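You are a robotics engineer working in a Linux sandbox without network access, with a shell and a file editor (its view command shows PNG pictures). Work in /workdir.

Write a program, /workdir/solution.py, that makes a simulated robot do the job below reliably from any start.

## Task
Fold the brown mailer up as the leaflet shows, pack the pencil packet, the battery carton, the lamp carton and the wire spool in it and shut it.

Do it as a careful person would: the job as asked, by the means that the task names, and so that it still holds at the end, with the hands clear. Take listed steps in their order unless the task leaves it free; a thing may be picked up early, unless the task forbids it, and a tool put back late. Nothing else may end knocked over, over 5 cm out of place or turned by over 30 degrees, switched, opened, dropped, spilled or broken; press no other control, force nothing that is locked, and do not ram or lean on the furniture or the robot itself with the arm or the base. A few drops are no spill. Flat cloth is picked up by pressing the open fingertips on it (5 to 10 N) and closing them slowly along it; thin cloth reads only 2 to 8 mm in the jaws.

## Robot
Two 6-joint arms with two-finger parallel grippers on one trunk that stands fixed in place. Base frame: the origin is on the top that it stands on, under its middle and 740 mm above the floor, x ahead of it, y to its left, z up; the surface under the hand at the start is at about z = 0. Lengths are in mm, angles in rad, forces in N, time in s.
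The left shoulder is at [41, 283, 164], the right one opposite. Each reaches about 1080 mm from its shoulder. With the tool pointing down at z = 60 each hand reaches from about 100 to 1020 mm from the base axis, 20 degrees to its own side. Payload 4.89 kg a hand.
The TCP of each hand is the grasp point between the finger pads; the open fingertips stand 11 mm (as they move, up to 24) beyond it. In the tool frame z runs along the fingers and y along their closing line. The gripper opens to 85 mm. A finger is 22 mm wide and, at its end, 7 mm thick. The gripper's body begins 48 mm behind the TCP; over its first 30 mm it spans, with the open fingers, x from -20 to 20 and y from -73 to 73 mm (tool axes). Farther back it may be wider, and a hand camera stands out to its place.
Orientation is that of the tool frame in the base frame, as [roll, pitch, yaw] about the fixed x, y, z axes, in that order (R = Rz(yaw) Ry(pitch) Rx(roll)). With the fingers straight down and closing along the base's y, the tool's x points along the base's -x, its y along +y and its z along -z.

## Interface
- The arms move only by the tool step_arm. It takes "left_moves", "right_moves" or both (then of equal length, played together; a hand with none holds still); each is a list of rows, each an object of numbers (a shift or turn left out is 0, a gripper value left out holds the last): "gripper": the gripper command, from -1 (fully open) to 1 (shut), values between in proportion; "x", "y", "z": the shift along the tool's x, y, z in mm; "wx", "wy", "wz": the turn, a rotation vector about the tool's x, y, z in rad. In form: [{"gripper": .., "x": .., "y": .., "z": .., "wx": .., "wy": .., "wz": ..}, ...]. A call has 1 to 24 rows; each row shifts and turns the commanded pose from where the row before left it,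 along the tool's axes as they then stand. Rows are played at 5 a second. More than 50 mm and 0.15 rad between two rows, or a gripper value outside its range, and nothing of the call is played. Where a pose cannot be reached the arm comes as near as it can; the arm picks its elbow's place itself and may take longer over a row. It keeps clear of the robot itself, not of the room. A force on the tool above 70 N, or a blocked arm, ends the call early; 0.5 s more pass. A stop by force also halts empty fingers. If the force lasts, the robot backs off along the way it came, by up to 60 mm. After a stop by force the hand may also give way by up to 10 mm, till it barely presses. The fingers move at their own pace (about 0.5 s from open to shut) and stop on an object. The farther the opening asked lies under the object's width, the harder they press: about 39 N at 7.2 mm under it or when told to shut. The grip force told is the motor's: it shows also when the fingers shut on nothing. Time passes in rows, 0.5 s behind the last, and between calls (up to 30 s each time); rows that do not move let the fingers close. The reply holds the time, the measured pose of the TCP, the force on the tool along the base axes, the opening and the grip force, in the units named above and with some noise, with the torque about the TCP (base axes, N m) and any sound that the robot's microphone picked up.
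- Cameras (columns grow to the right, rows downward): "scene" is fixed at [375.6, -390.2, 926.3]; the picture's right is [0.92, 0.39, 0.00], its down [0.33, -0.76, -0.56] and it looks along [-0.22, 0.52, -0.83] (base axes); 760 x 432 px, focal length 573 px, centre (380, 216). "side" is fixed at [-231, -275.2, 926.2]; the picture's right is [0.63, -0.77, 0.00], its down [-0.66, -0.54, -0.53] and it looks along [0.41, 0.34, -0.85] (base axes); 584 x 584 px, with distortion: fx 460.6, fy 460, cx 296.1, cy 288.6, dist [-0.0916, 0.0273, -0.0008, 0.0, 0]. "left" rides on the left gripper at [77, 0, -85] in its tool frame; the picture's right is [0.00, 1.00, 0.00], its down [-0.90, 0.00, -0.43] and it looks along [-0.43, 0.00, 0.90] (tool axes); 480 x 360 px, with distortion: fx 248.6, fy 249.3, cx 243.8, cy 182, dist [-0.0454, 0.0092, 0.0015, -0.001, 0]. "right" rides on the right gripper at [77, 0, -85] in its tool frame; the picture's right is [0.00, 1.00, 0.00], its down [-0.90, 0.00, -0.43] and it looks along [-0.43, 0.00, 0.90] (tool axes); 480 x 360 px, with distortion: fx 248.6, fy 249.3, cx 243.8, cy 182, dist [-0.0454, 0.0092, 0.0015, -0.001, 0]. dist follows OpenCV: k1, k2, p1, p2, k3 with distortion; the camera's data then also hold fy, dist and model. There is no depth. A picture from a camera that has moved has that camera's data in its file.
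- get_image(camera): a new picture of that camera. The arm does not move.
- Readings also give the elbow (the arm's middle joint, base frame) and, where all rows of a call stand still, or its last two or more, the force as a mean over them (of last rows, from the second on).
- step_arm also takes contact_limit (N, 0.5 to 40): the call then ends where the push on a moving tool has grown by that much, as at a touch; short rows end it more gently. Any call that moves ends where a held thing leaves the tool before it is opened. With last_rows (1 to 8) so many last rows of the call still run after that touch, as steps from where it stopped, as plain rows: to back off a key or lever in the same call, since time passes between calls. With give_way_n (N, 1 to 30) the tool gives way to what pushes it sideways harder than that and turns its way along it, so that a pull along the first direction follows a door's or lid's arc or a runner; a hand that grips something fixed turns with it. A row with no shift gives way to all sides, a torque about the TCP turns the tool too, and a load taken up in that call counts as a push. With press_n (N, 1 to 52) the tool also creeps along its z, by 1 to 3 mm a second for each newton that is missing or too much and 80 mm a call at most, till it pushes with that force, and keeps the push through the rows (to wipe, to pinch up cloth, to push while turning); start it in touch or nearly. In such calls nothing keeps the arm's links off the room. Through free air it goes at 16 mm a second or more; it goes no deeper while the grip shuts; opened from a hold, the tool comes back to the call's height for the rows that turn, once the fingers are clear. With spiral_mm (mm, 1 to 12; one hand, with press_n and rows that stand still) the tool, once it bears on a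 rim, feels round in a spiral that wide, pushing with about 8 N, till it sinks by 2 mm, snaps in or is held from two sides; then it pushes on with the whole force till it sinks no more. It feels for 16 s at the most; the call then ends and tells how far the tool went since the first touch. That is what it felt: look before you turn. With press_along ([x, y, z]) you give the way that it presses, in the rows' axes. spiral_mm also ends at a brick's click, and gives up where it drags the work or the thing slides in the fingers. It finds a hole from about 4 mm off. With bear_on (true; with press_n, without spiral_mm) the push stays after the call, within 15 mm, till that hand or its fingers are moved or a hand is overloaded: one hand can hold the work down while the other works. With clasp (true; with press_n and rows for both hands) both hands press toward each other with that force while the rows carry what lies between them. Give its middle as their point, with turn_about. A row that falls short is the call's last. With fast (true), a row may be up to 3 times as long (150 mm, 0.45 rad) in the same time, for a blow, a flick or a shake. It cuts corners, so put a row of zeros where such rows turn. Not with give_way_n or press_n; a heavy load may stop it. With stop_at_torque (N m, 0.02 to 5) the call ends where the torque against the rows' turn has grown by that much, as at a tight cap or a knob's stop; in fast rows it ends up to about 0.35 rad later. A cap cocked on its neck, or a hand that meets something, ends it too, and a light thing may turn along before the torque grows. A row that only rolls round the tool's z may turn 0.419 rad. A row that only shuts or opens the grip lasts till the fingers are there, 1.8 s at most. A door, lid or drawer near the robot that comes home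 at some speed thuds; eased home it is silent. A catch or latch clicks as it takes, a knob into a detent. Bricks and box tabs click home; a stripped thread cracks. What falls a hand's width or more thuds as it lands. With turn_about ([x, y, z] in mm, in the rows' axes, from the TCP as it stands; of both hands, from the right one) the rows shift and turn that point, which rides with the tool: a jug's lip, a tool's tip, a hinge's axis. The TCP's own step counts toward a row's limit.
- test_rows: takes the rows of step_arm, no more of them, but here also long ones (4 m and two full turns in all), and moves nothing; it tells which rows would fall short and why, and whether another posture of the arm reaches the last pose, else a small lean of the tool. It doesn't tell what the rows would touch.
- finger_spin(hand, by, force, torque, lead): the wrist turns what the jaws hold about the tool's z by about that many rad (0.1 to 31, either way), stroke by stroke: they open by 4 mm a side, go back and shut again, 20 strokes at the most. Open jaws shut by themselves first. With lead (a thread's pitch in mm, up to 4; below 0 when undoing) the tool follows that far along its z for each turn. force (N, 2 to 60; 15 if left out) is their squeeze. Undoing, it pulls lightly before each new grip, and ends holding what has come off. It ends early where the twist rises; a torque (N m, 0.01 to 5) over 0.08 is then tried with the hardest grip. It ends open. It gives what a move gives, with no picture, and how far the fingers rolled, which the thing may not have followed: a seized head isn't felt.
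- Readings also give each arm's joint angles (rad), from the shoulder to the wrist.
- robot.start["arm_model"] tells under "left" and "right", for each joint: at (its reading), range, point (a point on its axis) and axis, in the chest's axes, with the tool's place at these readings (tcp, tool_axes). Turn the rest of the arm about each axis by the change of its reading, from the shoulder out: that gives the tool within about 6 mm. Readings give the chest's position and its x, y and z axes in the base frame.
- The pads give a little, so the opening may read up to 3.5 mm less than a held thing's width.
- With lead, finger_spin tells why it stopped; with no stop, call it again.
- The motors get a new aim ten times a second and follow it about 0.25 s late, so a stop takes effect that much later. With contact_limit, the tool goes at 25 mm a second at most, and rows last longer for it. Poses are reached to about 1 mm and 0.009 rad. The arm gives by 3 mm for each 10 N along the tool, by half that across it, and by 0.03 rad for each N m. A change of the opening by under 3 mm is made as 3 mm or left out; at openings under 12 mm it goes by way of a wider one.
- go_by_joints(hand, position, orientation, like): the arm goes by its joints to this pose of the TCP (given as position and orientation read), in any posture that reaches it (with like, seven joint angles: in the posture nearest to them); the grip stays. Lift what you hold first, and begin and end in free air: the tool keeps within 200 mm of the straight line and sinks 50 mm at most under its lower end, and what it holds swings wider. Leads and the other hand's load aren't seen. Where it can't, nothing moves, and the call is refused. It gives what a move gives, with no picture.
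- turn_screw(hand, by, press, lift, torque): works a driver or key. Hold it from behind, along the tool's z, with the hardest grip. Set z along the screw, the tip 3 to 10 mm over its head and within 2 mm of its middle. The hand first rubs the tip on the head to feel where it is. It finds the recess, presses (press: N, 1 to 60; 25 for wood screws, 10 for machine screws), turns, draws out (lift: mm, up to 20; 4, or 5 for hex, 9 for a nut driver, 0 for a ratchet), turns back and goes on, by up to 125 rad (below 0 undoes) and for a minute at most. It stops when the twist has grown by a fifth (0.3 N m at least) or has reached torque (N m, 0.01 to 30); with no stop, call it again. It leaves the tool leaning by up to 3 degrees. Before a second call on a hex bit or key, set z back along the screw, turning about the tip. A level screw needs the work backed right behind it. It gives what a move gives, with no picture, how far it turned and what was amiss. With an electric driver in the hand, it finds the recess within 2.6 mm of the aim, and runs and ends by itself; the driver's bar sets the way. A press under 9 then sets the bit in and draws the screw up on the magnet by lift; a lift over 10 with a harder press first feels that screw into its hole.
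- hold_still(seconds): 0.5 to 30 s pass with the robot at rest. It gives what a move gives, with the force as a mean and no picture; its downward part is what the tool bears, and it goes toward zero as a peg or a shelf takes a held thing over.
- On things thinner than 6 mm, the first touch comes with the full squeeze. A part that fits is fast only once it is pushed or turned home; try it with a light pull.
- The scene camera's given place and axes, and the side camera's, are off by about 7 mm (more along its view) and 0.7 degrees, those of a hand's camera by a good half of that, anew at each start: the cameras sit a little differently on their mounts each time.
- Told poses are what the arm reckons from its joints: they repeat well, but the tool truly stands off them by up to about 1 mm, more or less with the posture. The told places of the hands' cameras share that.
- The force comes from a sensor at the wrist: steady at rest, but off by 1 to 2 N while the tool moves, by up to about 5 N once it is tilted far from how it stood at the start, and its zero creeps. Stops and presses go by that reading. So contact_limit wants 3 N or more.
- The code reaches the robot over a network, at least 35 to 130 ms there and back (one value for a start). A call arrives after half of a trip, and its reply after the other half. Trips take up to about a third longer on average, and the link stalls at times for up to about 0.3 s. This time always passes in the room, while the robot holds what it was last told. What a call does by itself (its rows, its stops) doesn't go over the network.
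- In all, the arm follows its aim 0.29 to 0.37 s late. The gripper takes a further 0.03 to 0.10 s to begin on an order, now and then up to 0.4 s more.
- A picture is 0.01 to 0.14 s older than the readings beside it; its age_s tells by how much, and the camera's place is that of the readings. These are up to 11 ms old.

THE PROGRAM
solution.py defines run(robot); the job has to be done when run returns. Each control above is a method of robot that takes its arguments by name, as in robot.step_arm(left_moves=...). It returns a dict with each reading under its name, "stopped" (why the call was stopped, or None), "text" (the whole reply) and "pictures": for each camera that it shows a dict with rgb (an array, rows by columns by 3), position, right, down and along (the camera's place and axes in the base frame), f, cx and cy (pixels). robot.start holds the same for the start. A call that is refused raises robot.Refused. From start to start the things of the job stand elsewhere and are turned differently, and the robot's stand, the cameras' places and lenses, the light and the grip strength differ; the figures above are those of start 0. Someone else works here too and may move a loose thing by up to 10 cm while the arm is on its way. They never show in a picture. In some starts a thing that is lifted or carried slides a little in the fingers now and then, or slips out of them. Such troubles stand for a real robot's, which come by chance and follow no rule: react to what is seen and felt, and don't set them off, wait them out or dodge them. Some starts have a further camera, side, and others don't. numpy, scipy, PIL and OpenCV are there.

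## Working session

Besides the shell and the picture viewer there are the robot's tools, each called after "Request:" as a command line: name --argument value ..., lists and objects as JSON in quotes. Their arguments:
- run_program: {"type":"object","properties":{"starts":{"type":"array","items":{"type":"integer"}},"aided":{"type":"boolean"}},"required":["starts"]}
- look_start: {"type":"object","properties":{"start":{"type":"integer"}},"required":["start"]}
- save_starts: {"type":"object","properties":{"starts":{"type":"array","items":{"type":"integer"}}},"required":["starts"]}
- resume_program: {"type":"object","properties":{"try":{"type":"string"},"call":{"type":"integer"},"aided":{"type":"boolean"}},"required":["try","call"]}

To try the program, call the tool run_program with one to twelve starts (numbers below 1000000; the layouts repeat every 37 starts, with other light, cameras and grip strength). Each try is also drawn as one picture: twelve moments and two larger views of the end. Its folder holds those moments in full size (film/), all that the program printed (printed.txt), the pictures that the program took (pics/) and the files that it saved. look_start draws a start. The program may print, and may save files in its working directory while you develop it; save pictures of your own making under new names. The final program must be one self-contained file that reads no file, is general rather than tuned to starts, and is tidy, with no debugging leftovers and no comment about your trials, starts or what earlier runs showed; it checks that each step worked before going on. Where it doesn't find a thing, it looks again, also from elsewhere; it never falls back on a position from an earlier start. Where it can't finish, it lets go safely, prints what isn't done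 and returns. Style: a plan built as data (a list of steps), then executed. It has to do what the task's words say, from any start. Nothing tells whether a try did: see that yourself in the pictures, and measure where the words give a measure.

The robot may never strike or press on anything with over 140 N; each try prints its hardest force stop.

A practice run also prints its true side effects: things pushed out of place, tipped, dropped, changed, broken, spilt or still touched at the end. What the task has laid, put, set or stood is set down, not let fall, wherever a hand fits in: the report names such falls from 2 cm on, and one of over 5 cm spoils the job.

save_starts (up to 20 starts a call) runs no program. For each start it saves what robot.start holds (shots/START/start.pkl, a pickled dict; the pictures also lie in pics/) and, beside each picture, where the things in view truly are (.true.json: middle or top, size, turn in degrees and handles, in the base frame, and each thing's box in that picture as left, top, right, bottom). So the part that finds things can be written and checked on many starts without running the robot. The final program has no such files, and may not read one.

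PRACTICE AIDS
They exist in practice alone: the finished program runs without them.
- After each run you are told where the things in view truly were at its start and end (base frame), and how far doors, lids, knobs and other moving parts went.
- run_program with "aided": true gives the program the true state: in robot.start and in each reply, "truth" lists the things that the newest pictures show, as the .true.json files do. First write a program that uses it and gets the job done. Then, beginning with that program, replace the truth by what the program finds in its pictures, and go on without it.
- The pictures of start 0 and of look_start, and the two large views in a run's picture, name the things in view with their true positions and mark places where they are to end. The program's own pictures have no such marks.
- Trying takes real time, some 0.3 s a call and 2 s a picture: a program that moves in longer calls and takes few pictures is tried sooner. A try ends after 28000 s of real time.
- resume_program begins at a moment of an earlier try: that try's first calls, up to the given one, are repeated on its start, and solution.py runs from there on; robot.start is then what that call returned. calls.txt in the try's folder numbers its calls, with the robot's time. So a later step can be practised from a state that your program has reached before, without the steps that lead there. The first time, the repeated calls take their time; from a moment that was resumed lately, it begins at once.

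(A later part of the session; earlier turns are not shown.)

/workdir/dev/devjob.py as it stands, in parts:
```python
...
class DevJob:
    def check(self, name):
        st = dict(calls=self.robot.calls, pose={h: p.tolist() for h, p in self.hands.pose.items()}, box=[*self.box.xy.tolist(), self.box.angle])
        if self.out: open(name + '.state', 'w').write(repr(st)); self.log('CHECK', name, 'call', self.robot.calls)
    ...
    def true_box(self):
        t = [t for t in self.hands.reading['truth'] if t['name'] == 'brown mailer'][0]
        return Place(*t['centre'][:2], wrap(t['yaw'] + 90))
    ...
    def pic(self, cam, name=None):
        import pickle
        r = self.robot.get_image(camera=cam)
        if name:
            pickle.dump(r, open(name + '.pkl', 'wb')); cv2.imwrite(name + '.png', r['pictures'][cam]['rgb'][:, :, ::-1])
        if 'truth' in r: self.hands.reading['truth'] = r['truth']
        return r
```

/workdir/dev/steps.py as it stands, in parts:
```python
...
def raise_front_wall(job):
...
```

```bash
cd /workdir; cat dev/steps.py; cat dev/devjob.py; cat dev/mk; cat dev/L
```

```text
# ---------------------------------------------------------------- folding

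FINGER = 11.0           # half the width of a finger
FLAT_PLACE = Place(115, 200, -12)
WALL_PLACE = Place(258, 195, -12)
PACK_PLACE = Place(245, 62, -18)
SIDE = {'left': 1, 'right': -1}


job_note = lambda text: None


def other(hand):
    return 'right' if hand == 'left' else 'left'


def by_edge(pose, side=1):
    """Shift a pose so that the fingertips' edge away from the camera (-1) or toward it (1) is at its point."""
    return np.r_[pose[:3] - side * FINGER * attitude(pose)[:, 0], pose[3:]]


def resting(pose):
    """Raise a leaning pose so that the lowest corner of the shut fingertips is at its height."""
    axes = attitude(pose)
    return raised(pose, pose[2] + FINGER * abs(axes[2, 0]) + 7.5 * abs(axes[2, 1]))


def find_edge(hands, hand, inward):
    """Feel for the table outside a card's edge, then for the edge; gives the pose that touches both."""
    pose = hands.pose[hand]
    hands.move(step=8, **{hand: [raised(pose, 5)]})
    if not hands.move(step=2, touch=4, **{hand: [raised(pose, -4)]}):
        raise Trouble('the table was not felt')
    table = hands.pose[hand][2]
    start = raised(pose, table + 1.0)
    hands.move(**{hand: [start]})
    goal = start.copy()
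    goal[:2] += 20 * inward
    if not hands.move(step=2, touch=4, **{hand: [goal]}):
        raise Trouble('the edge of the card was not felt')
    return raised(hands.pose[hand], table)


def rub_up(hands, hand, crease, length, yaw, top=50, bite=3.0):
    """Lift a flat flap by rubbing a fingertip up its edge; crease.u points out along the flap.

    Gives how much farther out than expected the edge was felt."""
    hands.travel(80, **{hand: crease.at(length + FINGER + 9, 0, 25, yaw)})
    touch = find_edge(hands, hand, -crease.axes[:, 0])
    shift = crease.local(touch)[0] - FINGER - length
    way = [(length + 1, 0.5), (length + 1, -0.6), (length - 3, -0.6)]
    way += [(length - np.interp(angle, [0, 10], [3, bite])) * unit(angle) for angle in range(5, top + 1, 5)]
    hands.move(step=max(6, length / 15), **{hand: [crease.at(shift + FINGER + d, 0, touch[2] + z, yaw) for d, z in way]})
    job_note('rubbed')
    hands.move(step=12, **{hand: [crease.at(shift + FINGER + d, 0, z, yaw) for d, z in (way[-1] + 12 * unit(top - 15), (length + 6, way[-1][1]))]})
    return shift


def push_arc(length, top):
    """(distance from the crease, height) of a fingertip that gets behind a lifted flap and pushes it over."""
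    rising = [length * unit(angle) - (1, 13) for angle in (20, 28, 36, 44, 52)]
    radius = 0.75 * length
    over = [radius * unit(angle) + 1.5 * unit(angle - 90) + (0, 1.5) for angle in np.linspace(90, top, int(top - 80) // 10 + 1)]
    return [(length + 6, 5)] + rising + [(0.4 * length, radius - 3)] + over


def slide_blank(job):
    """Draw the flat blank away from the leaflet till a finger has room at the end of its tuck flap."""
    hands, box = job.hands, job.box
    excess = box.at(309, 0, 0)[0] - 380
    if excess > 0:
        start = box.at(178, -30, 20, 90)
        hands.travel(120, right=start)
        start[2] = hands.press('right', 12)
        hands.move(step=15, right=[start - np.r_[(excess + 10) / 0.72, np.zeros(6)]])
        hands.lift('right', 30)
        job.note('dragged')


def lift_flap(job):
    hands, box = job.hands, job.box
    v = np.clip(-20 - 1.2 * box.angle, -40, 10)
    hands.travel(60, right=resting(TABLE.at(*box.at(158, v, 30)[:3], 90 + box.angle, (-18, -18))))
    hands.press('right')
    box = job.box = box.shifted(rub_up(hands, 'left', box.shifted(237, v), 54, 0), 0)
    job.note('flap lifted')
    crease = box.shifted(237 + FINGER, v)
    hands.move(step=12, left=[crease.at(d, np.interp(d, [-10, 30], [25, 0]), z) for d, z in push_arc(54, 110)])
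    job.note('flap pushed')
    hands.move(step=15, left=[crease.at(30, 25, 45), crease.at(30, 25, 75)])


def lid_point(box, wall, lid, depth, v=0.0, gap=0.0, tilt=0.0):
    """Pose of the left hand over the lid's end, for these directions of the back wall and the lid."""
    u, z = np.array([59.3, 1.5]) + 63.1 * unit(wall) + 114.6 * unit(lid) - depth * unit(lid - tilt)
    return box.at(u, v, z, -90, (90 - lid + tilt, 0), gap)


def stand_lid(job):
    hands, box = job.hands, job.box
    v = 45
    hands.travel(75, left=box.at(245, v, 7, -90, gap=70))
    hands.move(step=4, left=[box.at(237, v, 7, -90, gap=30), box.at(237, v, 7, -90), box.at(237, v, 7, -90)])
    job.note('flap gripped %.1f' % hands.opening('left'))
    hands.move(right=[raised(hands.pose['right'], 25), box.at(78, -55, 25, 30, (-10, -15))])
    hands.move(step=15, left=[box.toward(FLAT_PLACE, share).at(237, v, 8, -90) for share in np.linspace(0.2, 1, 5)],
               right=[box.toward(FLAT_PLACE, share).at(78, -55, 25, 30, (-10, -15)) for share in np.linspace(0.2, 1, 5)])
    box = job.box = FLAT_PLACE
    job.note('placed')
    hands.press('right', 14)
    hands.move(step=15, left=[box.at(122.4 + 114.6 * unit(a)[0], v, 7 + 114.6 * unit(a)[1], -90) for a in np.arange(7.5, 91, 7.5)])
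    job.note('lid up')
    hands.move(step=5, left=[lid_point(box, 0, 90, -5, v, 12), lid_point(box, 0, 90, -5, v, 12), lid_point(box, 0, 90, 14, v, 12)])
    job.note('slid down')
    hands.move(left=[lid_point(box, 0, 90, 14, v)])
    job.note('first')
    hands.grip('left', 1.5, 6)
    job.note('lid gripped %.1f' % hands.opening('left'))
    hands.lift('right', 25)


def raise_back_wall(job):
    hands, box = job.hands, job.box
    v = 45
    holder = resting(WALL_PLACE.at(-3, -15, 20, 20, (-18, -12)))
    hands.move(step=20, left=[lid_point(WALL_PLACE, 1, 90, 14, v)], right=[holder])
    box = job.box = WALL_PLACE
    hands.press('right')
    job.note('at wall place')
    rising = [(wall, 90, wall / 6) for wall in range(10, 91, 10)] + [(105, 87, 15), (115, 85, 10), (125, 84, 5)]
    hands.move(step=10, left=[lid_point(box, wall, lid, 14, v, tilt=tilt) for wall, lid, tilt in rising])
    job.note('over')
    hands.move(right=[raised(holder, 15), holder + [-30, -60, 30, 0, 0, 0, 0]])
    hands.move(step=6, left=[lid_point(box, wall, 84, 14, v, tilt=3) for wall in (140, 150, 160)])
    job.note('pressed')
    hands.move(step=8, left=[lid_point(box, wall, lid, 14, v) for wall, lid in ((150, 82), (135, 79), (120, 75), (105, 70), (88, 62))])
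    hands.move(left=[lid_point(box, 88, 62, 14, v, 30), lid_point(box, 88, 62, 14, v, 60), lid_point(box, 88, 62, -75, v, 60)])
    job.note('let go')
    job.box = box.shifted(-5, 0)


def raise_front_wall(job):
    hands, box = job.hands, job.box
    hands.move(right=[box.at(-90, -110, 80, 90), box.at(-120, -90, 80, 180)])
    hands.travel(250, left=resting(box.at(18, 35, 25, -15, (0, 5))))
    hands.press('left', 26)
    job.note('held')
    box = job.box = box.shifted(-rub_up(hands, 'right', box.shifted(-59, -50, 180), 60.5, 0), 0)
    job.note('wall lifted')
    way = []
    for d, z in push_arc(60.5, 152):
        share = np.interp(d, [-10, 45], [1, 0])
        way.append(box.at(-59 - FINGER - d, -50 - 15 * share, z + 2 * share, 180, (0, -18 * share)))
    hands.move(step=10, right=way)
    job.note('wall pushed')
    hands.move(step=15, right=[way[-3], way[-5], way[-7], way[-7] + [-30, 0, 40, 0, 0, 0, 0]])
    job.note('wall left')


def fold_ear(job, hand, end):
    """Push an ear round its upright crease till it nearly lies on its wall; end is -1 in front, 1 at the back."""
    hands, box, side = job.hands, job.box, SIDE[hand]
    lean = (-12 if end > 0 else 0, 15 * side)

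    def finger(angle, radius, z=20.0):
        along, behind = unit(angle)[::-1] * (-end, side), unit(angle - 90)[::-1] * (-end, side)
        u, v = np.array([end * 61, side * 94.5]) + radius * along + behind * 1.5 + np.tanh(4 * behind) * (FINGER, 7.5)
        return resting(box.at(u, v, z, 0, lean))

    hands.travel(85, **{hand: finger(0, 85, 25)})
    way = [finger(-20, 80), finger(-30, 48)] + [finger(angle, 40) for angle in np.linspace(0, 162, 10)]
    hands.move(step=12, **{hand: way})
    job.note('ear pushed')
    hands.move(step=15, **{hand: [way[-2], way[-3], way[-4], way[-5], finger(65, 46), finger(65, 46, 85)]})
    job.note('ear left')


def roll_side(job, hand):
    hands, box, side = job.hands, job.box, SIDE[hand]
    shift = rub_up(hands, hand, box.shifted(0, side * 98.2, side * 90), 130.3, -180 * side, 65, 7.0)
    box = job.box = box.shifted(0, side * shift)
    job.note('side lifted %.1f' % shift)

    def finger(d, z, lean=0.0, gap=0.0):
        """Pose with the leading corner of the inner finger this far outside the outer wall's crease."""
        reach = gap / 2 + 7.5
        return box.at(0, side * (98.2 + d + reach * unit(lean)[0]), z - reach * unit(lean)[1], 0, (0, side * lean), gap)

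    way = [finger(135, 100), finger(135, 40, 10), finger(115, 45, 15), finger(98, 66, 20), finger(78, 85, 25), finger(55, 100, 25),
           finger(25, 108, 25), finger(-3, 106, 25, 30), finger(-22, 96, 28, 60), finger(-33, 79, 30, 66), finger(-40, 66, 30, 48), finger(-42, 52, 22, 42),
           finger(-38, 37, 10, 35), finger(-30, 23, 3, 25), finger(-20, 14, 0, 14)]
    for pose in way:
        hands.move(step=10, **{hand: [pose]}); job.note('')
    hands.move(**{hand: [box.at(0, side * 94.5, 14)]})
    job.note('pinched')
    hands.move(**{hand: [box.at(0, side * 94.5, 14, gap=40)]})
    job.note('opened')


def come_out(job):
    """Bring the hands over the leaflet and out from under the shelf."""
    hands = job.hands
    hands.move(**{hand: [raised(hands.pose[hand], 290)] for hand in HANDS})
    hands.move(left=[TABLE.at(340, 300, 290, gap=OPEN)], right=[TABLE.at(340, -160, 290, gap=OPEN)])

np.set_printoptions(suppress=True, linewidth=200)


class Counter:
    def __init__(self, robot): self._r = robot; self.calls = 0; self.start = robot.start; self.Refused = robot.Refused
    def __getattr__(self, name):
        f = getattr(self._r, name)
        def call(*a, **k):
            self.calls += name != 'report'
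            return f(*a, **k)
        return call


class DevJob:
    def check(self, name):
        st = dict(calls=self.robot.calls, pose={h: p.tolist() for h, p in self.hands.pose.items()}, box=[*self.box.xy.tolist(), self.box.angle])
        if self.out: open(name + '.state', 'w').write(repr(st)); self.log('CHECK', name, 'call', self.robot.calls)
    def resume(self, st):
        self.robot.calls = st['calls']; self.hands.pose = {h: np.array(p) for h, p in st['pose'].items()}; self.box = Place(*st['box'])
    def __init__(self, robot, out=None):
        robot = Counter(robot); globals()['job_note'] = self.note
        self.robot = robot; self.hands = Hands(robot); self.out = out; self.box = None; self.marks = []
        self.verbose = False; inner = self.hands.move
        def move(*a, **k):
            try: return inner(*a, **k)
            finally:
                if self.verbose:
                    H = self.hands
                    self.note('   ' + ' '.join('%s%s%s w%.1f' % (h[0], np.round(H.pose[h][:3], 1), np.round(H.measured(h)[:3] - H.pose[h][:3], 1), H.opening(h)) for h in HANDS if h in k or np.linalg.norm(H.force(h)) > 4) + ' ' + (H.reading['stopped'] or '')[:self.verbose])
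        self.hands.move = move
    def log(self, *a):
        print(*a, file=self.out, flush=True)
    def true_box(self):
        t = [t for t in self.hands.reading['truth'] if t['name'] == 'brown mailer'][0]
        return Place(*t['centre'][:2], wrap(t['yaw'] + 90))
    def note(self, text=''):
        r = self.hands.reading; T = {t['name']: t for t in r.get('truth', [])}; m = T.get('brown mailer'); self.marks.append(r['clock'])
        ang = ' '.join('%s=%.0f' % (''.join(w[0] for w in n.split()[2:]), t['now']) for n, t in T.items() if 'now' in t and 'mailer' in n and abs(t['now']) > 0.5)
        where = '(%.0f %.0f %.0f|%.0f t%.0f)' % (*m['centre'], wrap(m['yaw'] + 90), m.get('tilt', 0)) if m else ''
        f = ' '.join('%s%s' % (h[0].upper(), np.round(self.hands.force(h)).astype(int)) + ('w%.1f/%.0f' % (self.hands.opening(h), r[h + '_finger_force']) if 1 < self.hands.opening(h) and r[h + '_finger_force'] > 3 else '') for h in HANDS)
        snd = [l for l in self.hands.heard.split('\n') if 'sound' in l.lower()]; self.hands.heard = ''
        self.log('%.1f' % r['clock'], text, where, ang, f, snd or '', self.robot.report() if self.out is None else '')
    def pic(self, cam, name=None):
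        import pickle
        r = self.robot.get_image(camera=cam)
        if name:
            pickle.dump(r, open(name + '.pkl', 'wb')); cv2.imwrite(name + '.png', r['pictures'][cam]['rgb'][:, :, ::-1])
        if 'truth' in r: self.hands.reading['truth'] = r['truth']
        return r
#!/bin/bash
# usage: mk [run-number state-name] < body of run()
cd /workdir/dev; { cat motion.py steps.py devjob.py; echo; echo; echo 'def run(robot):'; echo "    job = DevJob(robot, open('log.txt', 'w')); hands = job.hands"
if [ -n "$1" ]; then echo "    job.resume($(cat ../runs/$1*/$2.state))"; fi
echo '    try:'; sed 's/^/        /'; echo '    except Trouble as e:'; echo "        job.log('TROUBLE', e); job.note('trouble')"; } > ../solution.py
#!/bin/bash
cat $(ls -d /workdir/runs/* | tail -1)/log.txt
```

```bash
cd /workdir; ls runs | tail -5; ls runs/024*; cat runs/024*/log.txt; tail -8 runs/024*/calls.txt | cut -c1-400; cat solution.py | tail -20; cat dev/harness.py; cat dev/t2.py dev/t3.py
```

```text
020_start2
021_start2
022_start2
023_start2
024_start2
back.state
calls.txt
film
film.png
log.txt
printed.txt
solution.py
82.8 at wall place (256 196 2|-12 t0) tf=2 l=87 bw=1 L[-1  0  2]w3.3/40 R[ 0 -5 19]  
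87.8 over (255 196 2|-12 t0) tf=-3 bw=122 l=-39 L[3 5 4]w3.3/40 R[-1 -4 19]  
91.4 pressed (249 196 2|-12 t0) tf=1 l=-63 rbe=-12 bw=144 L[ 3 -2 39]w2.7/40 R[1 0 0]  
97.4 let go (249 197 2|-12 t0) tf=12 rbe=-5 bw=70 l=-17 L[-2  1  0] R[1 0 0]  
CHECK back call 47
111.1 held (249 197 2|-12 t0) bw=70 lbe=-5 l=-17 L[-7  2 24] R[ 1  0 -1]  
TROUBLE the right hand fell short of its pose
112.3 trouble (249 197 2|-12 t0) bw=70 lbe=-5 l=-17 rbe=-5 L[-7  2 24] R[0 0 0]  
46 95.2 s step_arm
47 97.4 s step_arm
48 103.0 s step_arm
49 107.4 s step_arm
50 108.8 s step_arm
51 110.2 s step_arm
52 111.1 s step_arm
53 112.3 s step_arm
        self.log('%.1f' % r['clock'], text, where, ang, f, snd or '', self.robot.report() if self.out is None else '')
    def pic(self, cam, name=None):
        import pickle
        r = self.robot.get_image(camera=cam)
        if name:
            pickle.dump(r, open(name + '.pkl', 'wb')); cv2.imwrite(name + '.png', r['pictures'][cam]['rgb'][:, :, ::-1])
        if 'truth' in r: self.hands.reading['truth'] = r['truth']
        return r


def run(robot):
    job = DevJob(robot, open('log.txt', 'w')); hands = job.hands
    job.resume({'calls': 38, 'pose': {'left': [244.081292416617, 218.5682510769275, 102.1, -102.0, 0.0, 0.0, 0.0], 'right': [179.8603698622601, 129.98477007585547, 25.0, 18.0, -12.900151369604448, -12.593097102829493, 0.0]}, 'box': [115.0, 200.0, -12.0]})
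    try:
        raise_back_wall(job); job.check('back'); job.box=job.true_box()
        raise_front_wall(job); job.check('front')
        fold_ear(job,'right',-1); fold_ear(job,'right',1); job.check('ears')
        job.pic('left','a')
    except Trouble as e:
        job.log('TROUBLE', e); job.note('trouble')
import sys,time,os; sys.path.insert(0,'/workdir/dev')
from localsim import *
import types
np.set_printoptions(precision=1,suppress=True,linewidth=200)
def load():
    m=types.ModuleType('main'); src=''.join(open('/workdir/dev/'+f).read() for f in('motion.py','steps.py','devjob.py')); exec(compile(src,'main','exec'),m.__dict__); return m
def sheet(r,times=None,n=12,az=-90,el=8,at=None,scale=.9,cols=4,name='a',arms=False,t0=0,t1=1e9,W=400,Hh=330):
    F=[f for f in r.film if t0<=f[0]<=t1]; T=np.array([f[0] for f in F])
    if times is None: times=np.linspace(T[0],T[-1],n)
    ims=[]
    for t in times:
        f=F[np.argmin(abs(T-t))]; c=f[1][r.m.geom('base').id]*1000+np.array(at if at is not None else [60,0,120.])
        for a,e in zip(np.atleast_1d(az),np.atleast_1d(el)): ims.append(r.draw(f,c,a,e,scale,W,Hh,arms=arms))
    while len(ims)%cols: ims.append(ims[0]*0)
    cv2.imwrite(f'/workdir/tmp/{name}.png',np.vstack([np.hstack(ims[i:i+cols]) for i in range(0,len(ims),cols)]))
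def store(name,r,job): pickle.dump((r.save(),job.hands.pose,(*job.box.xy,job.box.angle)),open(f'/workdir/tmp/{name}.st','wb'))
def restore(m,name):
    b,pose,box=pickle.load(open(f'/workdir/tmp/{name}.st','rb')); r=LocalRobot.load(b); job=m.DevJob(r); job.hands.pose=pose; job.box=m.Place(*box); r.film=[]; r.report(); return r,job
from harness import *
m=load(); r,job=restore(m,'back'); job.box=job.true_box()
for n in('left','right'):
    i=list(r.J).index(n+' back ear'); r.d.qpos[r.adr[i]]=-0.2; r.m.qpos_spring[r.adr[i]]=-0.05
try:
    m.raise_front_wall(job); store('front',r,job); m.fold_ear(job,'right',-1); m.fold_ear(job,'right',1); store('ears',r,job); m.roll_side(job,'right')
except m.Trouble as e: print('TROUBLE',e); job.note()
sheet(r,job.marks[8:][:20],az=168,el=5,scale=.75,at=[0,-90,90],W=260,Hh=210,cols=5)
from harness import *
m=load(); r,job=restore(m,'front'); 
def setj(n,th,s):
    i=list(r.J).index(n); r.d.qpos[r.adr[i]]=np.radians(th); r.m.qpos_spring[r.adr[i]]=np.radians(s); r.smax[i]=max(s,r.smax[i])
setj('lid',-26,-16); setj('tuck flap',2,10); setj('back wall',77,74); setj('front wall',80,72)
setj('right front ear',86,77); setj('right back ear',86,77); r.hold_still(.5); job.hands.reading=r.reply(); job.box=job.true_box(); job.hands.pressing={'left'}; r.report()
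try: m.roll_side(job,'right')
except m.Trouble as e: print('TROUBLE',e); job.note()
sheet(r,job.marks[:20],az=168,el=5,scale=.75,at=[0,-90,90],W=260,Hh=210,cols=5)
```

```bash
cd /workdir; cat dev/localsim.py
```

```text
import numpy as np, mujoco, pickle, cv2, json, glob
from scipy.spatial.transform import Rotation as Rot
from scipy.spatial import ConvexHull
from kin import Arm, rv
H=('left','right')
def mir(P): return [(u,-v) for u,v in P]
def rect(u0,u1,v0,v1): return [(u0,v0),(u1,v0),(u1,v1),(u0,v1)]
FE=[(-62,94.5),(-62,146),(-64,148),(-103,148),(-116,124),(-117.5,94.5)]
BE=[(63,95),(63,146),(65,148.5),(105,148.5),(118.5,125),(120,95)]
WG=[(125.5,87),(128,98),(141,115),(158,129),(175,139.5),(211,139.5),(230,87)]
# name,parent,hinge point,axis,polygon,length
PAN=[('front wall','base',(-59,0),(0,1),rect(-119.5,-59,-93,93),186),
     ('back wall','base',(59.3,0),(0,-1),rect(59.3,122.4,-93.5,93.5),187),
     ('lid','back wall',(122.4,0),(0,-1),rect(122.4,237,-87,87),172),
     ('tuck flap','lid',(237,0),(0,-1),[(237,-80),(270,-80),(284,-74),(291,-58),(291,58),(284,74),(270,80),(237,80)],160)]
for n,s in (('left',1),('right',-1)):
    f=(lambda P:P) if s>0 else mir
    PAN+=[(n+' front ear','front wall',(-90,s*94.5),(s,0),f(FE),56),(n+' back ear','back wall',(91,s*95),(s,0),f(BE),56),
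      (n+' lid wing','lid',(178,s*87),(s,0),f(WG),105),(n+' outer wall','base',(0,s*98.2),(s,0),f(rect(-60,60,98.2,161)),118),
      (n+' wall top',n+' outer wall',(0,s*161),(s,0),f(rect(-56,56,161,168.5)),112),
      (n+' inner wall',n+' wall top',(0,s*168.5),(s,0),f([(-56,168.5),(56,168.5),(54,228.5),(-54,228.5)]),112)]
ITEMS={'pencil packet':((94,32,17),(215,-165),-87,.03),'battery carton':((53,30,19),(153,-153),-95,.045),'lamp carton':((60,36,18),(90,-175),-84,.015),'wire spool':((40,40,19),(25,-157),-90,.02)}
def S(a): return ' '.join('%.6g'%x for x in np.ravel(a))
def M(a): return S(np.array(a,float)/1000)
def xml(x,y,psi,kf):
    assets=[]
    def geom(n,poly,o):
        V=[(u-o[0],v-o[1],z) for u,v in poly for z in (-1.5,1.5)]
        area=ConvexHull(np.array(poly)).volume
        P=np.array(poly)
        if len(poly)==4 and abs(np.ptp(P[:,0])*np.ptp(P[:,1])-area)<1:
            c=P.mean(0)-o; g=f'type="box" pos="{M([c[0],c[1],0])}" size="{M([np.ptp(P[:,0])/2,np.ptp(P[:,1])/2,1.5])}"'
        else:
            assets.append(f'<mesh name="{n}" vertex="{M(V)}"/>'); g=f'type="mesh" mesh="{n}"'
        return f'<geom name="{n}" {g} mass="{area*0.46e-6}" rgba=".75 .58 .36 1" contype="1" conaffinity="7"/>'
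    def kids(p,o):
        t=''
        for n,par,h,a,poly,L in PAN:
            if par==p:
                k=0.38*L/1000*kf
                t+=f'<body name="{n}" pos="{M([h[0]-o[0],h[1]-o[1],0])}"><joint name="{n}" axis="{a[0]} {a[1]} 0" stiffness="{k}" damping="{k*0.03}" frictionloss="{k*0.175}" solreffriction="0.004 1" solimpfriction="0.999 0.9999 0.001" armature="2e-5" range="-100 170" solreflimit="0.004 1" solimplimit="0.99 0.999 0.001"/>'+geom(n,poly,np.array(h))+kids(n,h)+'</body>'
        return t
    q=Rot.from_rotvec([0,0,np.radians(psi)]).as_quat()[[3,0,1,2]]
    card=f'<body name="base" pos="{M([x,y,1.5])}" quat="{S(q)}"><freejoint/>'+geom('base',rect(-59,59.3,-98.2,98.2),np.zeros(2))+kids('base',(0,0))+'</body>'
    g='';eq='';act=''
    assets.append('<mesh name="palm" vertex="%s"/>'%M([(sx*15,sy*yy,z) for sx in(1,-1) for sy in(1,-1) for yy,z in((36,-98),(42,-80),(26,-50),(10,-47))]))
    for i,h in enumerate(H):
        c=f'contype="{8<<i}" conaffinity="1" priority="1" friction="0.7" rgba="{.25+.2*i} .25 {.45-.2*i} 1" mass="0.02"'
        fing=''
        for s,sn in((1,'a'),(-1,'b')):
            fing+=f'<body name="{h}{sn}" gravcomp="1"><joint name="{h}{sn}" type="slide" axis="0 {s} 0" range="0 0.0426" armature="0.3" damping="60"/>'
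            for gn,sz in(('pad',(11,3.75,18.75)),('brk',(8,3,17)),('fol',(14,14,6))): fing+=f'<geom name="{h} {gn}{sn}" type="box" size="{M(sz)}" {c}/>'
            fing+='</body>'
            for gn,sz in(('lnk',(19,6,33)),('cpl',(12,6.5,28))): fing+=f'<geom name="{h} {gn}{sn}" type="box" size="{M(sz)}" {c}/>'
        g+=f'''<body name="{h}m" mocap="true" pos="0 0 {1+i}"/><body name="{h}f" pos="0 0 {1+i}" gravcomp="1"><freejoint/><inertial pos="0 0 0" mass="20" diaginertia="1 1 1"/>
<body name="{h}g" gravcomp="1"><joint name="{h}x" type="slide" axis="1 0 0" stiffness="6700" damping="150" armature="0.5"/><joint name="{h}y" type="slide" axis="0 1 0" stiffness="6700" damping="150" armature="0.5"/><joint name="{h}z" type="slide" axis="0 0 1" stiffness="3300" damping="110" armature="0.5"/>
<geom name="{h} body" type="cylinder" size="0.038 0.03" pos="0 0 -0.125" {c}/><geom name="{h} wrist" type="cylinder" size="0.04 0.07" pos="0 0 -0.22" {c}/><geom name="{h} palm" type="mesh" mesh="palm" {c}/>
<geom name="{h} rear" type="box" size="0.0125 0.018 0.021" pos="-0.0425 0 -0.101" {c}/><geom name="{h} cam" type="box" size="0.014 0.018 0.013" pos="0.081 0 -0.096" euler="0 -25 0" {c}/><geom name="{h} stalk" type="box" size="0.02 0.005 0.005" pos="0.053 0 -0.109" euler="0 -25 0" {c}/>{fing}</body></body>'''
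        eq+=f'<weld body1="{h}m" body2="{h}f" solref="0.01 1" solimp="0.99 0.999 0.001"/><joint joint1="{h}a" joint2="{h}b" solref="0.004 1"/>'
        act+=f'<position name="{h}" joint="{h}a" kp="21600" forcerange="-78 78"/>'
    for n,s in(('left',1),('right',-1)):
        eq+=f'<joint name="{n}0" joint1="{n} outer wall" polycoef="1.5708 0 0 0 0" active="false" solref="0.02 1"/><joint name="{n}1" joint1="{n} wall top" polycoef="1.5708 0 0 0 0" active="false" solref="0.02 1"/><joint name="{n}2" joint1="{n} inner wall" polycoef="1.5708 0 0 0 0" active="false" solref="0.02 1"/>'
    it=''
    for n,(sz,p,yaw,m) in ITEMS.items():
        sh=f'type="cylinder" size="0.02 0.0095"' if 'spool' in n else f'type="box" size="{M(np.array(sz)/2)}"'
        it+=f'<body name="{n}" pos="{M([p[0],p[1],sz[2]/2])}" euler="0 0 {yaw}"><freejoint/><geom name="{n}" {sh} mass="{m}" condim="4" contype="1" conaffinity="7" rgba=".2 .6 .3 1"/></body>'
    return f'''<mujoco><option timestep="0.001" integrator="implicitfast" cone="elliptic" impratio="20" noslip_iterations="0"><flag midphase="disable" multiccd="enable"/></option>
<default><geom friction="0.42" solref="0.004 1" solimp="0.99 0.999 0.0005"/></default><asset>{''.join(assets)}</asset>
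<worldbody><geom name="table" type="plane" size="1 1 1" contype="2" conaffinity="24"/>{card}{g}{it}</worldbody><equality>{eq}</equality><actuator>{act}</actuator></mujoco>'''
def segd(a,b,c,d):
    u,v,w=b-a,d-c,a-c; A,B,C,Dd,E=u@u+1e-9,u@v,v@v+1e-9,u@w,v@w; den=A*C-B*B
    s=np.clip((B*E-C*Dd)/den,0,1) if den>1e-6 else 0.
    t=np.clip((B*s+E)/C,0,1); s=np.clip((B*t-Dd)/A,0,1)
    return np.linalg.norm(w+s*u-t*v)
def caps(arm,q,h):
    p,R,P,A=arm.fk(q); n=(P[1]-P[0]); n/=np.linalg.norm(n); T=lambda *l:p+R@np.array(l,float)
    e=P[2]-131*n; w2=(P[5]-P[4])/100
    return {'base':(P[0]-[0,0,164],P[0]+[0,0,20],66),'shoulder':(P[0],P[1]+20*n,60),'upper':(P[1],P[2],50),'elbow':(e+20*n,e+140*n,55),'fore':(e,P[3],38),
     'w1':(P[3]-20*n,P[3]+120*n,40),'w2':(P[4]-20*w2,P[4]+100*w2,40),'w3':(P[5]-20*R[:,2],T(0,0,-125),40),'cam':(T(80,-5,-97),T(80,5,-97),21),'rear':(T(-38,0,-110),T(-38,0,-92),20),
     'knuck':(T(0,-48,-68),T(0,48,-68),20),'fing':(T(0,0,-50),T(0,0,10),14)}
POLE={'pole':(np.array([0,0,80.]),np.array([-110,0,800.]),24),'polebase':(np.array([0,0,0.]),np.array([0,0,60.]),50),'bracket':(np.array([-70,0,90.]),np.array([30,0,90.]),28)}
def leaflets():
    L=[]
    for f in sorted(glob.glob('/workdir/shots/*/pics/000_side.true.json')):
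        for t in json.load(open(f))['things']:
            if t['name']=='mailer leaflet': L.append((*t['centre'][:2],np.radians(t['yaw']+90)))
    return np.array(L)
LEAF=leaflets()
def leafd(P):
    d=P[:,None,:2]-LEAF[None,:,:2]; c,s=np.cos(LEAF[:,2]),np.sin(LEAF[:,2]); u=d[...,0]*c+d[...,1]*s; v=-d[...,0]*s+d[...,1]*c; z=P[:,2:3]
    t=np.clip(((u+96)*96+z*265)/(96**2+265**2),0,1); du=u+96-96*t; dz=z-265*t
    inside=(du>0)&(z<265)
    return np.hypot(np.where(inside,0,np.hypot(du,dz)),np.maximum(abs(v)-210,0)).min(1)
SELF=[(a,b) for a in('w2','w3','cam','rear','knuck','fing') for b in('base','shoulder','upper')]+[('w1','base'),('w1','shoulder'),('cam','fore'),('w3','fore'),('cam','w1')]
def clearance(arms,q):
    C={h:caps(arms[h],q[h],h) for h in H}; out={}
    def put(k,v,n):
        if v<out.get(k,(1e9,))[0]: out[k]=(v,n)
    for a,(p,r,ra) in C['left'].items():
        for b,(s,t,rb) in C['right'].items():
            if np.abs(p+r-s-t).max()<900: put('arms',segd(p,r,s,t)-ra-rb,a+'-'+b)
    for h in H:
        c=C[h]
        for a,b in SELF: put('self',segd(*c[a][:2],*c[b][:2])-c[a][2]-c[b][2],h[0]+':'+a+'-'+b)
        for a,(p,r,ra) in c.items():
            if a in('base','shoulder'): continue
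            for b,(s,t,rb) in POLE.items(): put('pole',segd(p,r,s,t)-ra-rb,h[0]+':'+a)
            put('leaf',leafd(np.linspace(p,r,5)).min()-ra,h[0]+':'+a)
            if a not in('fing','knuck'): put('table',min(p[2],r[2])-ra,h[0]+':'+a)
            for pt in(p,r): put('shelf',np.hypot(max(405-pt[0],0),max(630-pt[2],0))-ra,h[0]+':'+a)
        mg=np.degrees(arms[h].margin(q[h])); put('joint',mg.min(),h[0]+':'+str(mg.argmin()))
        put('wrist',np.degrees(min(abs(q[h][4]),np.pi-abs(q[h][4]))),h[0])
    return out
LIM=dict(arms=25,self=20,pole=20,leaf=15,table=15,shelf=20,joint=4,wrist=15)
class Refused(Exception): pass
class LocalRobot:
    Refused=Refused
    def __init__(s,x,y,psi,start=0,kf=1,seed=None,err=0,check=True):
        s.m=m=mujoco.MjModel.from_xml_string(xml(x,y,psi,kf)); s.d=d=mujoco.MjData(m); s.check=check
        st=pickle.load(open(f'/workdir/shots/{start}/start.pkl','rb')); s.rng=np.random.default_rng(seed)
        s.arms={h:Arm(st['arm_model'][h]) for h in H}; s.q={h:s.arms[h].at.copy() for h in H}
        s.cmd={h:(np.array(st[h+'_position']),Rot.from_euler('xyz',st[h+'_orientation']).as_matrix()) for h in H}
        s.act={h:s.cmd[h] for h in H}; s.gap={h:85.2 for h in H}; s.gapa=dict(s.gap); s.err=err; s.off={h:s.rng.uniform(-1,1,3)*err for h in H}
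        s.J={n:m.joint(n) for n,*_ in PAN}; s.adr=np.array([j.qposadr[0] for j in s.J.values()]); s.smax=np.zeros(len(PAN)); s.frames=[]; s.touch={}; s.worst={}; s.sound=[]; s.film=None; s.peak={h:0 for h in H}
        for h in H:
            a=m.body(h+'f').jntadr[0]; a=m.jnt_qposadr[a]; d.qpos[a:a+3]=(s.cmd[h][0]+s.off[h])/1000; d.qpos[a+3:a+7]=Rot.from_matrix(s.cmd[h][1]).as_quat()[[3,0,1,2]]
            d.joint(h+'a').qpos=d.joint(h+'b').qpos=0.0426
        s.w0={h:-1 for h in H}; s.tick(s.cmd); s.start=s.reply(); s.start['arm_model']=st['arm_model']; s.start['pictures']={}
    def shape(s,h):
        w=s.d.joint(h+'a').qpos[0]*2000
        if abs(w-s.w0[h])<0.05: return
        s.w0[h]=w; m=s.m; dy=37-(85.4-w)/2; jz=-77.8+np.sqrt(57.5**2-dy*dy); tip=jz+44.5; jy=13.2+dy
        an=np.radians(-7+46*(85.4-w)/85.4); top=np.array([30.6+31.8*np.cos(an),-83.8+31.8*np.sin(an)])
        for sg,n in((1,'a'),(-1,'b')):
            for g,p in(('pad',(3.75,tip-18.75)),('brk',(10.3,tip-21)),('fol',(16,jz-2))): m.geom(f'{h} {g}{n}').pos=np.array([0,sg*p[0],p[1]])/1000
            for g,a,b in(('lnk',np.array([13.2,-77.8]),np.array([jy,jz])),('cpl',top,np.array([jy+18,jz-6.5]))):
                c=(a+b)/2; t=-sg*np.arctan2(*(b-a)); G=m.geom(f'{h} {g}{n}'); G.pos=np.array([0,sg*c[0],c[1]])/1000; G.quat=[np.cos(t/2),np.sin(t/2),0,0]
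        m.geom_sameframe[:]=0
    def force(s,h):
        d=s.d; return s.act[h][1]@np.array([d.joint(h+'x').qpos[0]*6700,d.joint(h+'y').qpos[0]*6700,d.joint(h+'z').qpos[0]*3300])
    def tick(s,aim):
        m,d=s.m,s.d
        for i,h in enumerate(H):
            p,R=s.act[h]; e=R.T@aim[h][1]; w=np.array([e[2,1]-e[1,2],e[0,2]-e[2,0],e[1,0]-e[0,1]])/2
            s.act[h]=(p+(aim[h][0]-p)*0.09,R@rv(w*0.09)); d.mocap_pos[i]=(s.act[h][0]+s.off[h])/1000; mujoco.mju_mat2Quat(d.mocap_quat[i],s.act[h][1].ravel())
            s.gapa[h]+=np.clip(s.gap[h]-s.gapa[h],-1.7,1.7); d.ctrl[i]=(s.gapa[h] if s.gapa[h]>0.1 else -7)/2000; s.shape(h)
        mujoco.mj_step(m,d,10)
        th=np.degrees(d.qpos[s.adr]); sp=np.degrees(m.qpos_spring[s.adr]); Y=30.7+0.613*s.smax
        f=th-sp>Y; new=np.where(f,th-Y,sp); over=new>s.smax; new=np.where(over,(th-30.7)/1.613,new); new=np.where(f,np.maximum(new,sp),sp)
        new=np.minimum(new,th+np.maximum(Y/2,30)); s.smax=np.maximum(s.smax,new); m.qpos_spring[s.adr]=np.radians(new)
        for n,sg in(('left',1),('right',-1)):
            if not d.eq_active[m.equality(n+'0').id] and d.joint(n+' inner wall').qpos[0]+d.joint(n+' wall top').qpos[0]>2.9:
                b=d.body(n+' inner wall'); B=d.body('base'); t=B.xmat.reshape(3,3).T@(b.xpos+b.xmat.reshape(3,3)@[0,sg*.06,0]-B.xpos)*1000
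                if abs(sg*t[1]-90.7)<1.5 and abs(d.joint(n+' outer wall').qpos[0]-1.57)<0.1:
                    for k in '012': d.eq_active[m.equality(n+k).id]=1
                    s.sound.append('a click')
        if round(d.time*100)%5==0:
            for h in H: s.peak[h]=max(s.peak[h],np.linalg.norm(s.force(h)))
            for g1,g2 in d.contact.geom:
                a,b=m.geom(g1).name,m.geom(g2).name
                if (m.geom_contype[g1]>=8)!=(m.geom_contype[g2]>=8):
                    if m.geom_contype[g2]>=8: a,b=b,a
                    s.touch.setdefault(b,set()).add(a[0]+a.split()[1][:3])
        if s.film is not None and round(d.time*100)%20==0: s.film.append(s.snap())
    def snap(s): return (s.d.time,s.d.geom_xpos.copy(),s.d.geom_xmat.copy(),dict(s.q))
    def angles(s): return {n:np.degrees(s.d.qpos[j.qposadr[0]]) for n,j in s.J.items()}
    def truth(s):
        T=[]
        for n,b in [('brown mailer','base')]+[(n,n) for n in ITEMS]:
            B=s.d.body(b); R=B.xmat.reshape(3,3)
            T.append(dict(name=n,centre=list(B.xpos*1000),yaw=np.degrees(np.arctan2(R[1,0],R[0,0]))-(90 if b=='base' else 0),tilt=np.degrees(np.arccos(min(1,R[2,2])))))
        return T+[dict(name='brown mailer '+n,now=a) for n,a in s.angles().items()]
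    def reply(s,stopped=None):
        r=dict(stopped=stopped,clock=s.d.time,truth=s.truth(),text='\n'.join('sound: '+x for x in s.sound),pictures={}); s.sound=[]
        for h in H:
            B=s.d.body(h+'g'); r[h+'_position']=list(B.xpos*1000-s.off[h]); r[h+'_orientation']=list(Rot.from_matrix(B.xmat.reshape(3,3)).as_euler('xyz'))
            r[h+'_force']=list(s.force(h)); r[h+'_gripper_width']=s.d.joint(h+'a').qpos[0]*2000; r[h+'_finger_force']=abs(s.d.actuator_force[H.index(h)])/2
        return r
    def kin(s):
        for h in H:
            s.q[h],e=s.arms[h].ik(*s.cmd[h],s.q[h])
            if e>0.003: s.worst['IK']=(-1,h)
        for k,v in clearance(s.arms,s.q).items():
            if v[0]<s.worst.get(k,(LIM[k],))[0]: s.worst[k]=v
    def step_arm(s,left_moves=None,right_moves=None,contact_limit=None):
        rows=dict(left=left_moves,right=right_moves); n=max(len(r or []) for r in rows.values()); assert 1<=n<=24 and all(r is None or len(r)==n for r in rows.values())
        f0={h:s.force(h) for h in H}; stopped=None
        for i in range(n):
            a=dict(s.cmd); dl={}
            for h in H:
                r=rows[h][i] if rows[h] else {}
                t=np.array([r.get(k,0) for k in 'xyz']); w=np.array([r.get(k,0) for k in('wx','wy','wz')]); assert t@t<=2500.1 and w@w<=0.02251,(t,w)
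                dl[h]=(a[h][1]@t,w)
                if 'gripper' in r: assert -1<=r['gripper']<=1; s.gap[h]=(1-r['gripper'])*42.6
            N=20 if not contact_limit else max(20,int(max(np.linalg.norm(dl[h][0]) for h in H)*4))
            for k in range(1,N+1):
                s.cmd={h:(a[h][0]+dl[h][0]*k/N,a[h][1]@rv(dl[h][1]*k/N)) for h in H}; s.tick(s.cmd)
                for h in H:
                    if contact_limit and rows[h] and np.linalg.norm(s.force(h)-f0[h])>contact_limit:
                        stopped=f'stopped in row {i+1}: the force on the tool changed by as much as was asked'; f=s.force(h)-f0[h]
                        s.cmd[h]=(s.d.body(h+'g').xpos*1000-s.off[h]-f/np.linalg.norm(f)*0.3,s.cmd[h][1])
                    if np.linalg.norm(s.force(h))>70: stopped='stopped: force above 70 N'
                if stopped: break
            if s.check and any(np.abs(dl[h][0]).max()+np.abs(dl[h][1]).max()>0 for h in H): s.kin()
            if stopped: break
        if stopped:
            for h in H:
                if not(contact_limit and rows[h]): s.cmd[h]=(s.d.body(h+'g').xpos*1000-s.off[h],s.cmd[h][1])
        for k in range(70): s.tick(s.cmd)
        return s.reply(stopped)
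    def hold_still(s,seconds):
        for k in range(int(seconds*100)): s.tick(s.cmd)
        return s.reply()
    def get_image(s,camera): return dict(truth=s.truth(),pictures={},stopped=None,text='')
    def report(s):
        t=' '.join(f"{k}<{','.join(sorted(v))}>" for k,v in s.touch.items()); w=' '.join(f'{k}={v[0]:.0f}({v[1]})' for k,v in s.worst.items()); pk='F%.0f/%.0f'%tuple(s.peak.values())
        s.touch={}; s.worst={}; s.peak={h:0 for h in H}; return pk+' '+t+('  !! '+w if w else '')
    def save(s): return pickle.dumps(({k:v for k,v in s.__dict__.items() if k not in('J','film')}))
    @staticmethod
    def load(b):
        s=LocalRobot.__new__(LocalRobot); s.__dict__.update(pickle.loads(b)); s.J={n:s.m.joint(n) for n,*_ in PAN}; s.film=None; s.start=dict(s.start,**s.reply()); return s
    def draw(s,snap,at,az,el,scale=1.1,W=400,Hh=330,arms=False):
        t,X,R,q=snap; m=s.m; az,el=np.radians(az),np.radians(el)
        f=-np.array([np.cos(az)*np.cos(el),np.sin(az)*np.cos(el),np.sin(el)]); r=np.cross(f,[0,0,1]); r/=np.linalg.norm(r); C=np.array([r,np.cross(f,r),f])
        im=np.full((Hh,W,3),235,np.uint8); zb=np.full((Hh,W),1e9); ids=np.zeros((Hh,W),int); objs=[]
        ring=np.array([(np.cos(a),np.sin(a)) for a in np.arange(12)*np.pi/6])
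        for g in range(1,m.ngeom):
            sz=m.geom_size[g]
            if m.geom_type[g]==6: V=np.array([(a,b,c) for a in(1,-1) for b in(1,-1) for c in(1,-1)])*sz
            elif m.geom_type[g]==5: V=np.array([(*(p*sz[0]),c*sz[1]) for p in ring for c in(1,-1)])
            else: k=m.geom_dataid[g]; V=m.mesh_vert[m.mesh_vertadr[k]:m.mesh_vertadr[k]+m.mesh_vertnum[k]]
            objs.append(((V@R[g].reshape(3,3).T+X[g])*1000,m.geom_rgba[g][:3]*255))
        if arms:
            ico=np.array([(a,b,c) for a in(1,0,-1) for b in(1,0,-1) for c in(1,0,-1) if a or b or c],float); ico/=np.linalg.norm(ico,axis=1)[:,None]
            for h in H:
                for n,(a,b,rr) in list(caps(s.arms[h],q[h],h).items())[:7]+list(POLE.items()): objs.append((np.vstack([a+ico*rr,b+ico*rr]),np.array([170,190,210])))
        for k,(V,col) in enumerate(objs):
            P=(V-at)@C.T*scale+[W/2,Hh/2,0]; E=ConvexHull(P).equations
            x0,y0=np.maximum(np.floor(P.min(0)[:2]).astype(int),0); x1,y1=np.minimum(np.ceil(P.max(0)[:2]).astype(int),[W,Hh])
            if x1<=x0 or y1<=y0: continue
            mask=np.zeros((Hh,W),np.uint8); cv2.fillConvexPoly(mask,cv2.convexHull((P[:,:2]*16).astype(np.int32)),1,shift=4)
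            E=np.unique(E[E[:,2]<-0.02].round(5),axis=0); xx,yy=np.meshgrid(np.arange(x0,x1),np.arange(y0,y1))
            Z=-(xx[...,None]*E[:,0]+yy[...,None]*E[:,1]+E[:,3])/E[:,2]; i=Z.argmax(-1); z=Z.max(-1); sl=np.s_[y0:y1,x0:x1]
            ok=(mask[sl]>0)&(z<zb[sl]); zb[sl][ok]=z[ok]; ids[sl][ok]=k+1; im[sl][ok]=np.clip((0.75+0.45*(E[:,:3]@[-.4,-.6,-.7]))[i][ok][:,None]*col,0,255)
        im[1:][ids[1:]!=ids[:-1]]=40; im[:,1:][ids[:,1:]!=ids[:,:-1]]=40
        cv2.putText(im,'%.1f'%t,(4,14),0,.45,(200,0,0)); return im[:,:,::-1]
```

View /workdir/start0/pics/000_scene.png

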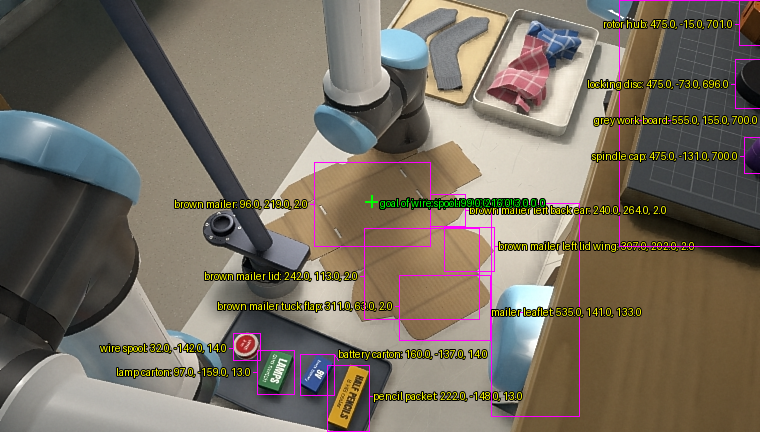

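```bash
cd /workdir/dev; sed -i "s/job.log('TROUBLE', e); job.note('trouble')/job.log('TROUBLE', e, hands.reading['text'][:900]); job.note('trouble')/" mk; ./mk 024 back <<'E'
job.pic('side'); job.box=job.true_box(); job.verbose=100
raise_front_wall(job); job.check('front')
E
```

```text
(no output)
```

Request:
resume_program --try "024_start2" --call 47 --aided true

```text
start 2: the program ran to its end; ended at 112 s after 6 calls; force stops 0; side effects: kit box is still touched; picture: runs/025_start2/film.png
truly, at the start (base frame, mm): brown mailer middle [158.0, 210.0, 2.0], turned -99.0 degrees; pencil packet middle [211.0, -168.0, 13.0], turned -87.0 degrees; brown mailer inside top [162.0, 209.0, 3.0], turned -99.0 degrees; battery carton middle [149.0, -156.0, 14.0], turned -95.0 degrees; lamp carton middle [86.0, -178.0, 13.0], turned -84.0 degrees; wire spool middle [21.0, -159.0, 14.0], turned -90.0 degrees; mailer leaflet middle [551.0, 135.0, 133.0], turned -109.0 degrees; brown mailer tuck flap middle [420.0, 169.0, 2.0], turned to -0.0 degrees (shut 90.0, open 0.0); brown mailer lid middle [335.0, 182.0, 2.0], turned to -0.0 degrees (shut 90.0, open 0.0); brown mailer left lid wing middle [353.0, 291.0, 2.0], turned to 0.0 degrees (shut 90.0, open 0.0); brown mailer right lid wing middle [319.0, 73.0, 2.0], turned to 0.0 degrees (shut 90.0, open 0.0); calculator middle [620.0, -475.0, 10.0], turned -102.0 degrees; brown mailer back wall middle [248.0, 196.0, 2.0], turned to -0.0 degrees (shut 90.0, open 0.0); brown mailer left back ear middle [265.0, 316.0, 2.0], turned to 0.0 degrees (shut 90.0, open 0.0); brown mailer right back ear middle [227.0, 76.0, 2.0], turned to 0.0 degrees (shut 90.0, open 0.0); orange t-shirt middle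 [359.0, -441.0, 39.0], its own corners (two of the hem, then the upper outer ends) [[419.0, -417.0, 5.0], [368.0, -464.0, 5.0], [251.0, -430.0, 5.0], [334.0, -402.0, 5.0]], the middle of its top edge [343.0, -419.0, 80.0], 17% lying open
truly, at the end (base frame, mm): brown mailer middle [249.0, 197.0, 2.0], turned -102.0 degrees; pencil packet middle [211.0, -168.0, 13.0], turned -87.0 degrees; brown mailer inside top [253.0, 196.0, 3.0], turned -102.0 degrees; battery carton middle [149.0, -156.0, 14.0], turned -95.0 degrees; lamp carton middle [86.0, -178.0, 13.0], turned -84.0 degrees; wire spool middle [21.0, -159.0, 14.0], turned -90.0 degrees; brown mailer back wall middle [317.0, 182.0, 31.0], turned to 70.2 degrees (shut 90.0, open 0.0); brown mailer left outer wall middle [276.0, 324.0, 2.0], turned to 0.1 degrees (shut 90.0, open 0.0); brown mailer left back ear middle [344.0, 300.0, 29.0], turned to -5.3 degrees (shut 90.0, open 0.0); brown mailer front wall middle [161.0, 216.0, 2.0], turned to 0.2 degrees (shut 90.0, open 0.0); brown mailer right front ear middle [136.0, 97.0, 2.0], turned to 0.2 degrees (shut 90.0, open 0.0); brown mailer lid middle [361.0, 173.0, 107.0], turned to -17.1 degrees (shut 90.0, open 0.0); brown mailer left wall top middle [283.0, 358.0, 2.0], turned to 0.0 degrees (shut 90.0, open 0.0); brown mailer left front ear middle [187.0, 334.0, 2.0], turned to 0.1 degrees (shut 90.0, open 0.0); brown mailer left lid wing middle [384.0, 281.0, 107.0], turned to 0.4 degrees (shut 90.0, open 0.0); brown mailer left inner wall middle [290.0, 392.0, 2.0], turned to 0.0 degrees (shut 90.0, open 0.0)
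truly, parts that move: brown mailer tuck flap turns from 90 (shut) to 0 (open) degrees: -0 at the start, -3.4 to 11.9 on the way, 11.9 at the end; brown mailer lid turns from 90 (shut) to 0 (open) degrees: -0 at the start, -63.2 to 88.8 on the way, -17.1 at the end; brown mailer left lid wing turns from 90 (shut) to 0 (open) degrees: 0 at the start, 0 to 0.4 on the way, 0.4 at the end; brown mailer right lid wing turns from 90 (shut) to 0 (open) degrees: 0 at the start, 0 to 0.4 on the way, 0.4 at the end; brown mailer back wall turns from 90 (shut) to 0 (open) degrees: -0 at the start, -0 to 144.3 on the way, 70.2 at the end; brown mailer left back ear turns from 90 (shut) to 0 (open) degrees: 0 at the start, -5.3 to 0.2 on the way, -5.3 at the end; brown mailer right back ear turns from 90 (shut) to 0 (open) degrees: 0 at the start, -11.8 to 0.3 on the way, -5.3 at the end; brown mailer right outer wall turns from 90 (shut) to 0 (open) degrees: 0.2 at the start, 0 to 0.2 on the way, 0.1 at the end
```

```bash
cd /workdir/dev; ./L
```

```text
103.1    r[112.9 133.9  80. ][-0.2  0.2 -0.9] w0.0  (249 197 2|-12 t0) tf=12 l=-17 rbe=-5 L[-2  1  0] R[ 1  0 -1]  
107.5    l[273.9 227.5  25.9][ 0.3 -0.4 -0.8] w0.0  (249 197 2|-12 t0) bw=70 lbe=-5 l=-17 L[0 1 0] R[ 1 -1  0]  
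108.9    l[273.9 227.5   1.9][ 0.7 -0.5  1. ] w0.0  (249 197 2|-12 t0) bw=70 lbe=-5 l=-17 L[-3  1  9] R[ 1 -1  0]  
110.5    l[273.9 227.5  -4.3][ 0.8 -0.5  6.8] w0.0  (249 197 2|-12 t0) bw=70 lbe=-5 l=-17 L[-8  2 26] R[ 1 -1  0]  
110.5 held (249 197 2|-12 t0) bw=70 lbe=-5 l=-17 L[-8  2 26] R[ 1 -1  0]  
111.6    l[273.9 227.5  -4.3][ 0.8 -0.5  6.8] w0.0 r[104.5 168.7  79.8][0. 0. 0.] w0.0  (249 197 2|-12 t0) bw=70 lbe=-5 l=-17 L[-8  2 27] R[0 0 0]  
TROUBLE the right hand fell short of its pose clock: 111.6
left_position: [275.2, 229.0, 26.3]
left_orientation: [-3.058, 0.019, 2.669]
left_force: [-7.8, 1.7, 27.1]
left_ft_torque: [0.04, 0.33, 0.0]
left_gripper_width: 0.0
left_finger_force: 35.0
left_joint angles: [0.157, -0.227, 0.0, 2.709, 2.473, 1.485, -0.316]
left_elbow: [-36.2, 427.9, 578.0]
right_position: [104.5, 168.7, 103.7]
right_orientation: [-3.141, -0.002, -0.211]
right_force: [0.0, 0.3, -0.1]
right_ft_torque: [-0.02, -0.01, 0.0]
right_gripper_width: 0.0
right_finger_force: 32.7
right_joint angles: [1.267, 0.358, 0.0, 1.799, 2.155, 1.573, -1.665]
right_elbow: [98.1, -276.1, 561.9]
right hand out of reach, approached as far as the arm can: row 2 (row 2: the arm would meet the other arm; short by 8.0 mm and 0.0 rad)
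right joints allow a turn about the tool's z of: [0.175, 0.0]
chest position: [-0.0, 0.0, 164.0]
chest axes: [[1.0, 0.0, 0.0002], [0.0, 1.0, 0.0002], [-0.00
111.6 trouble (249 197 2|-12 t0) bw=70 lbe=-5 l=-17 L[-8  2 27] R[0 0 0]  
```

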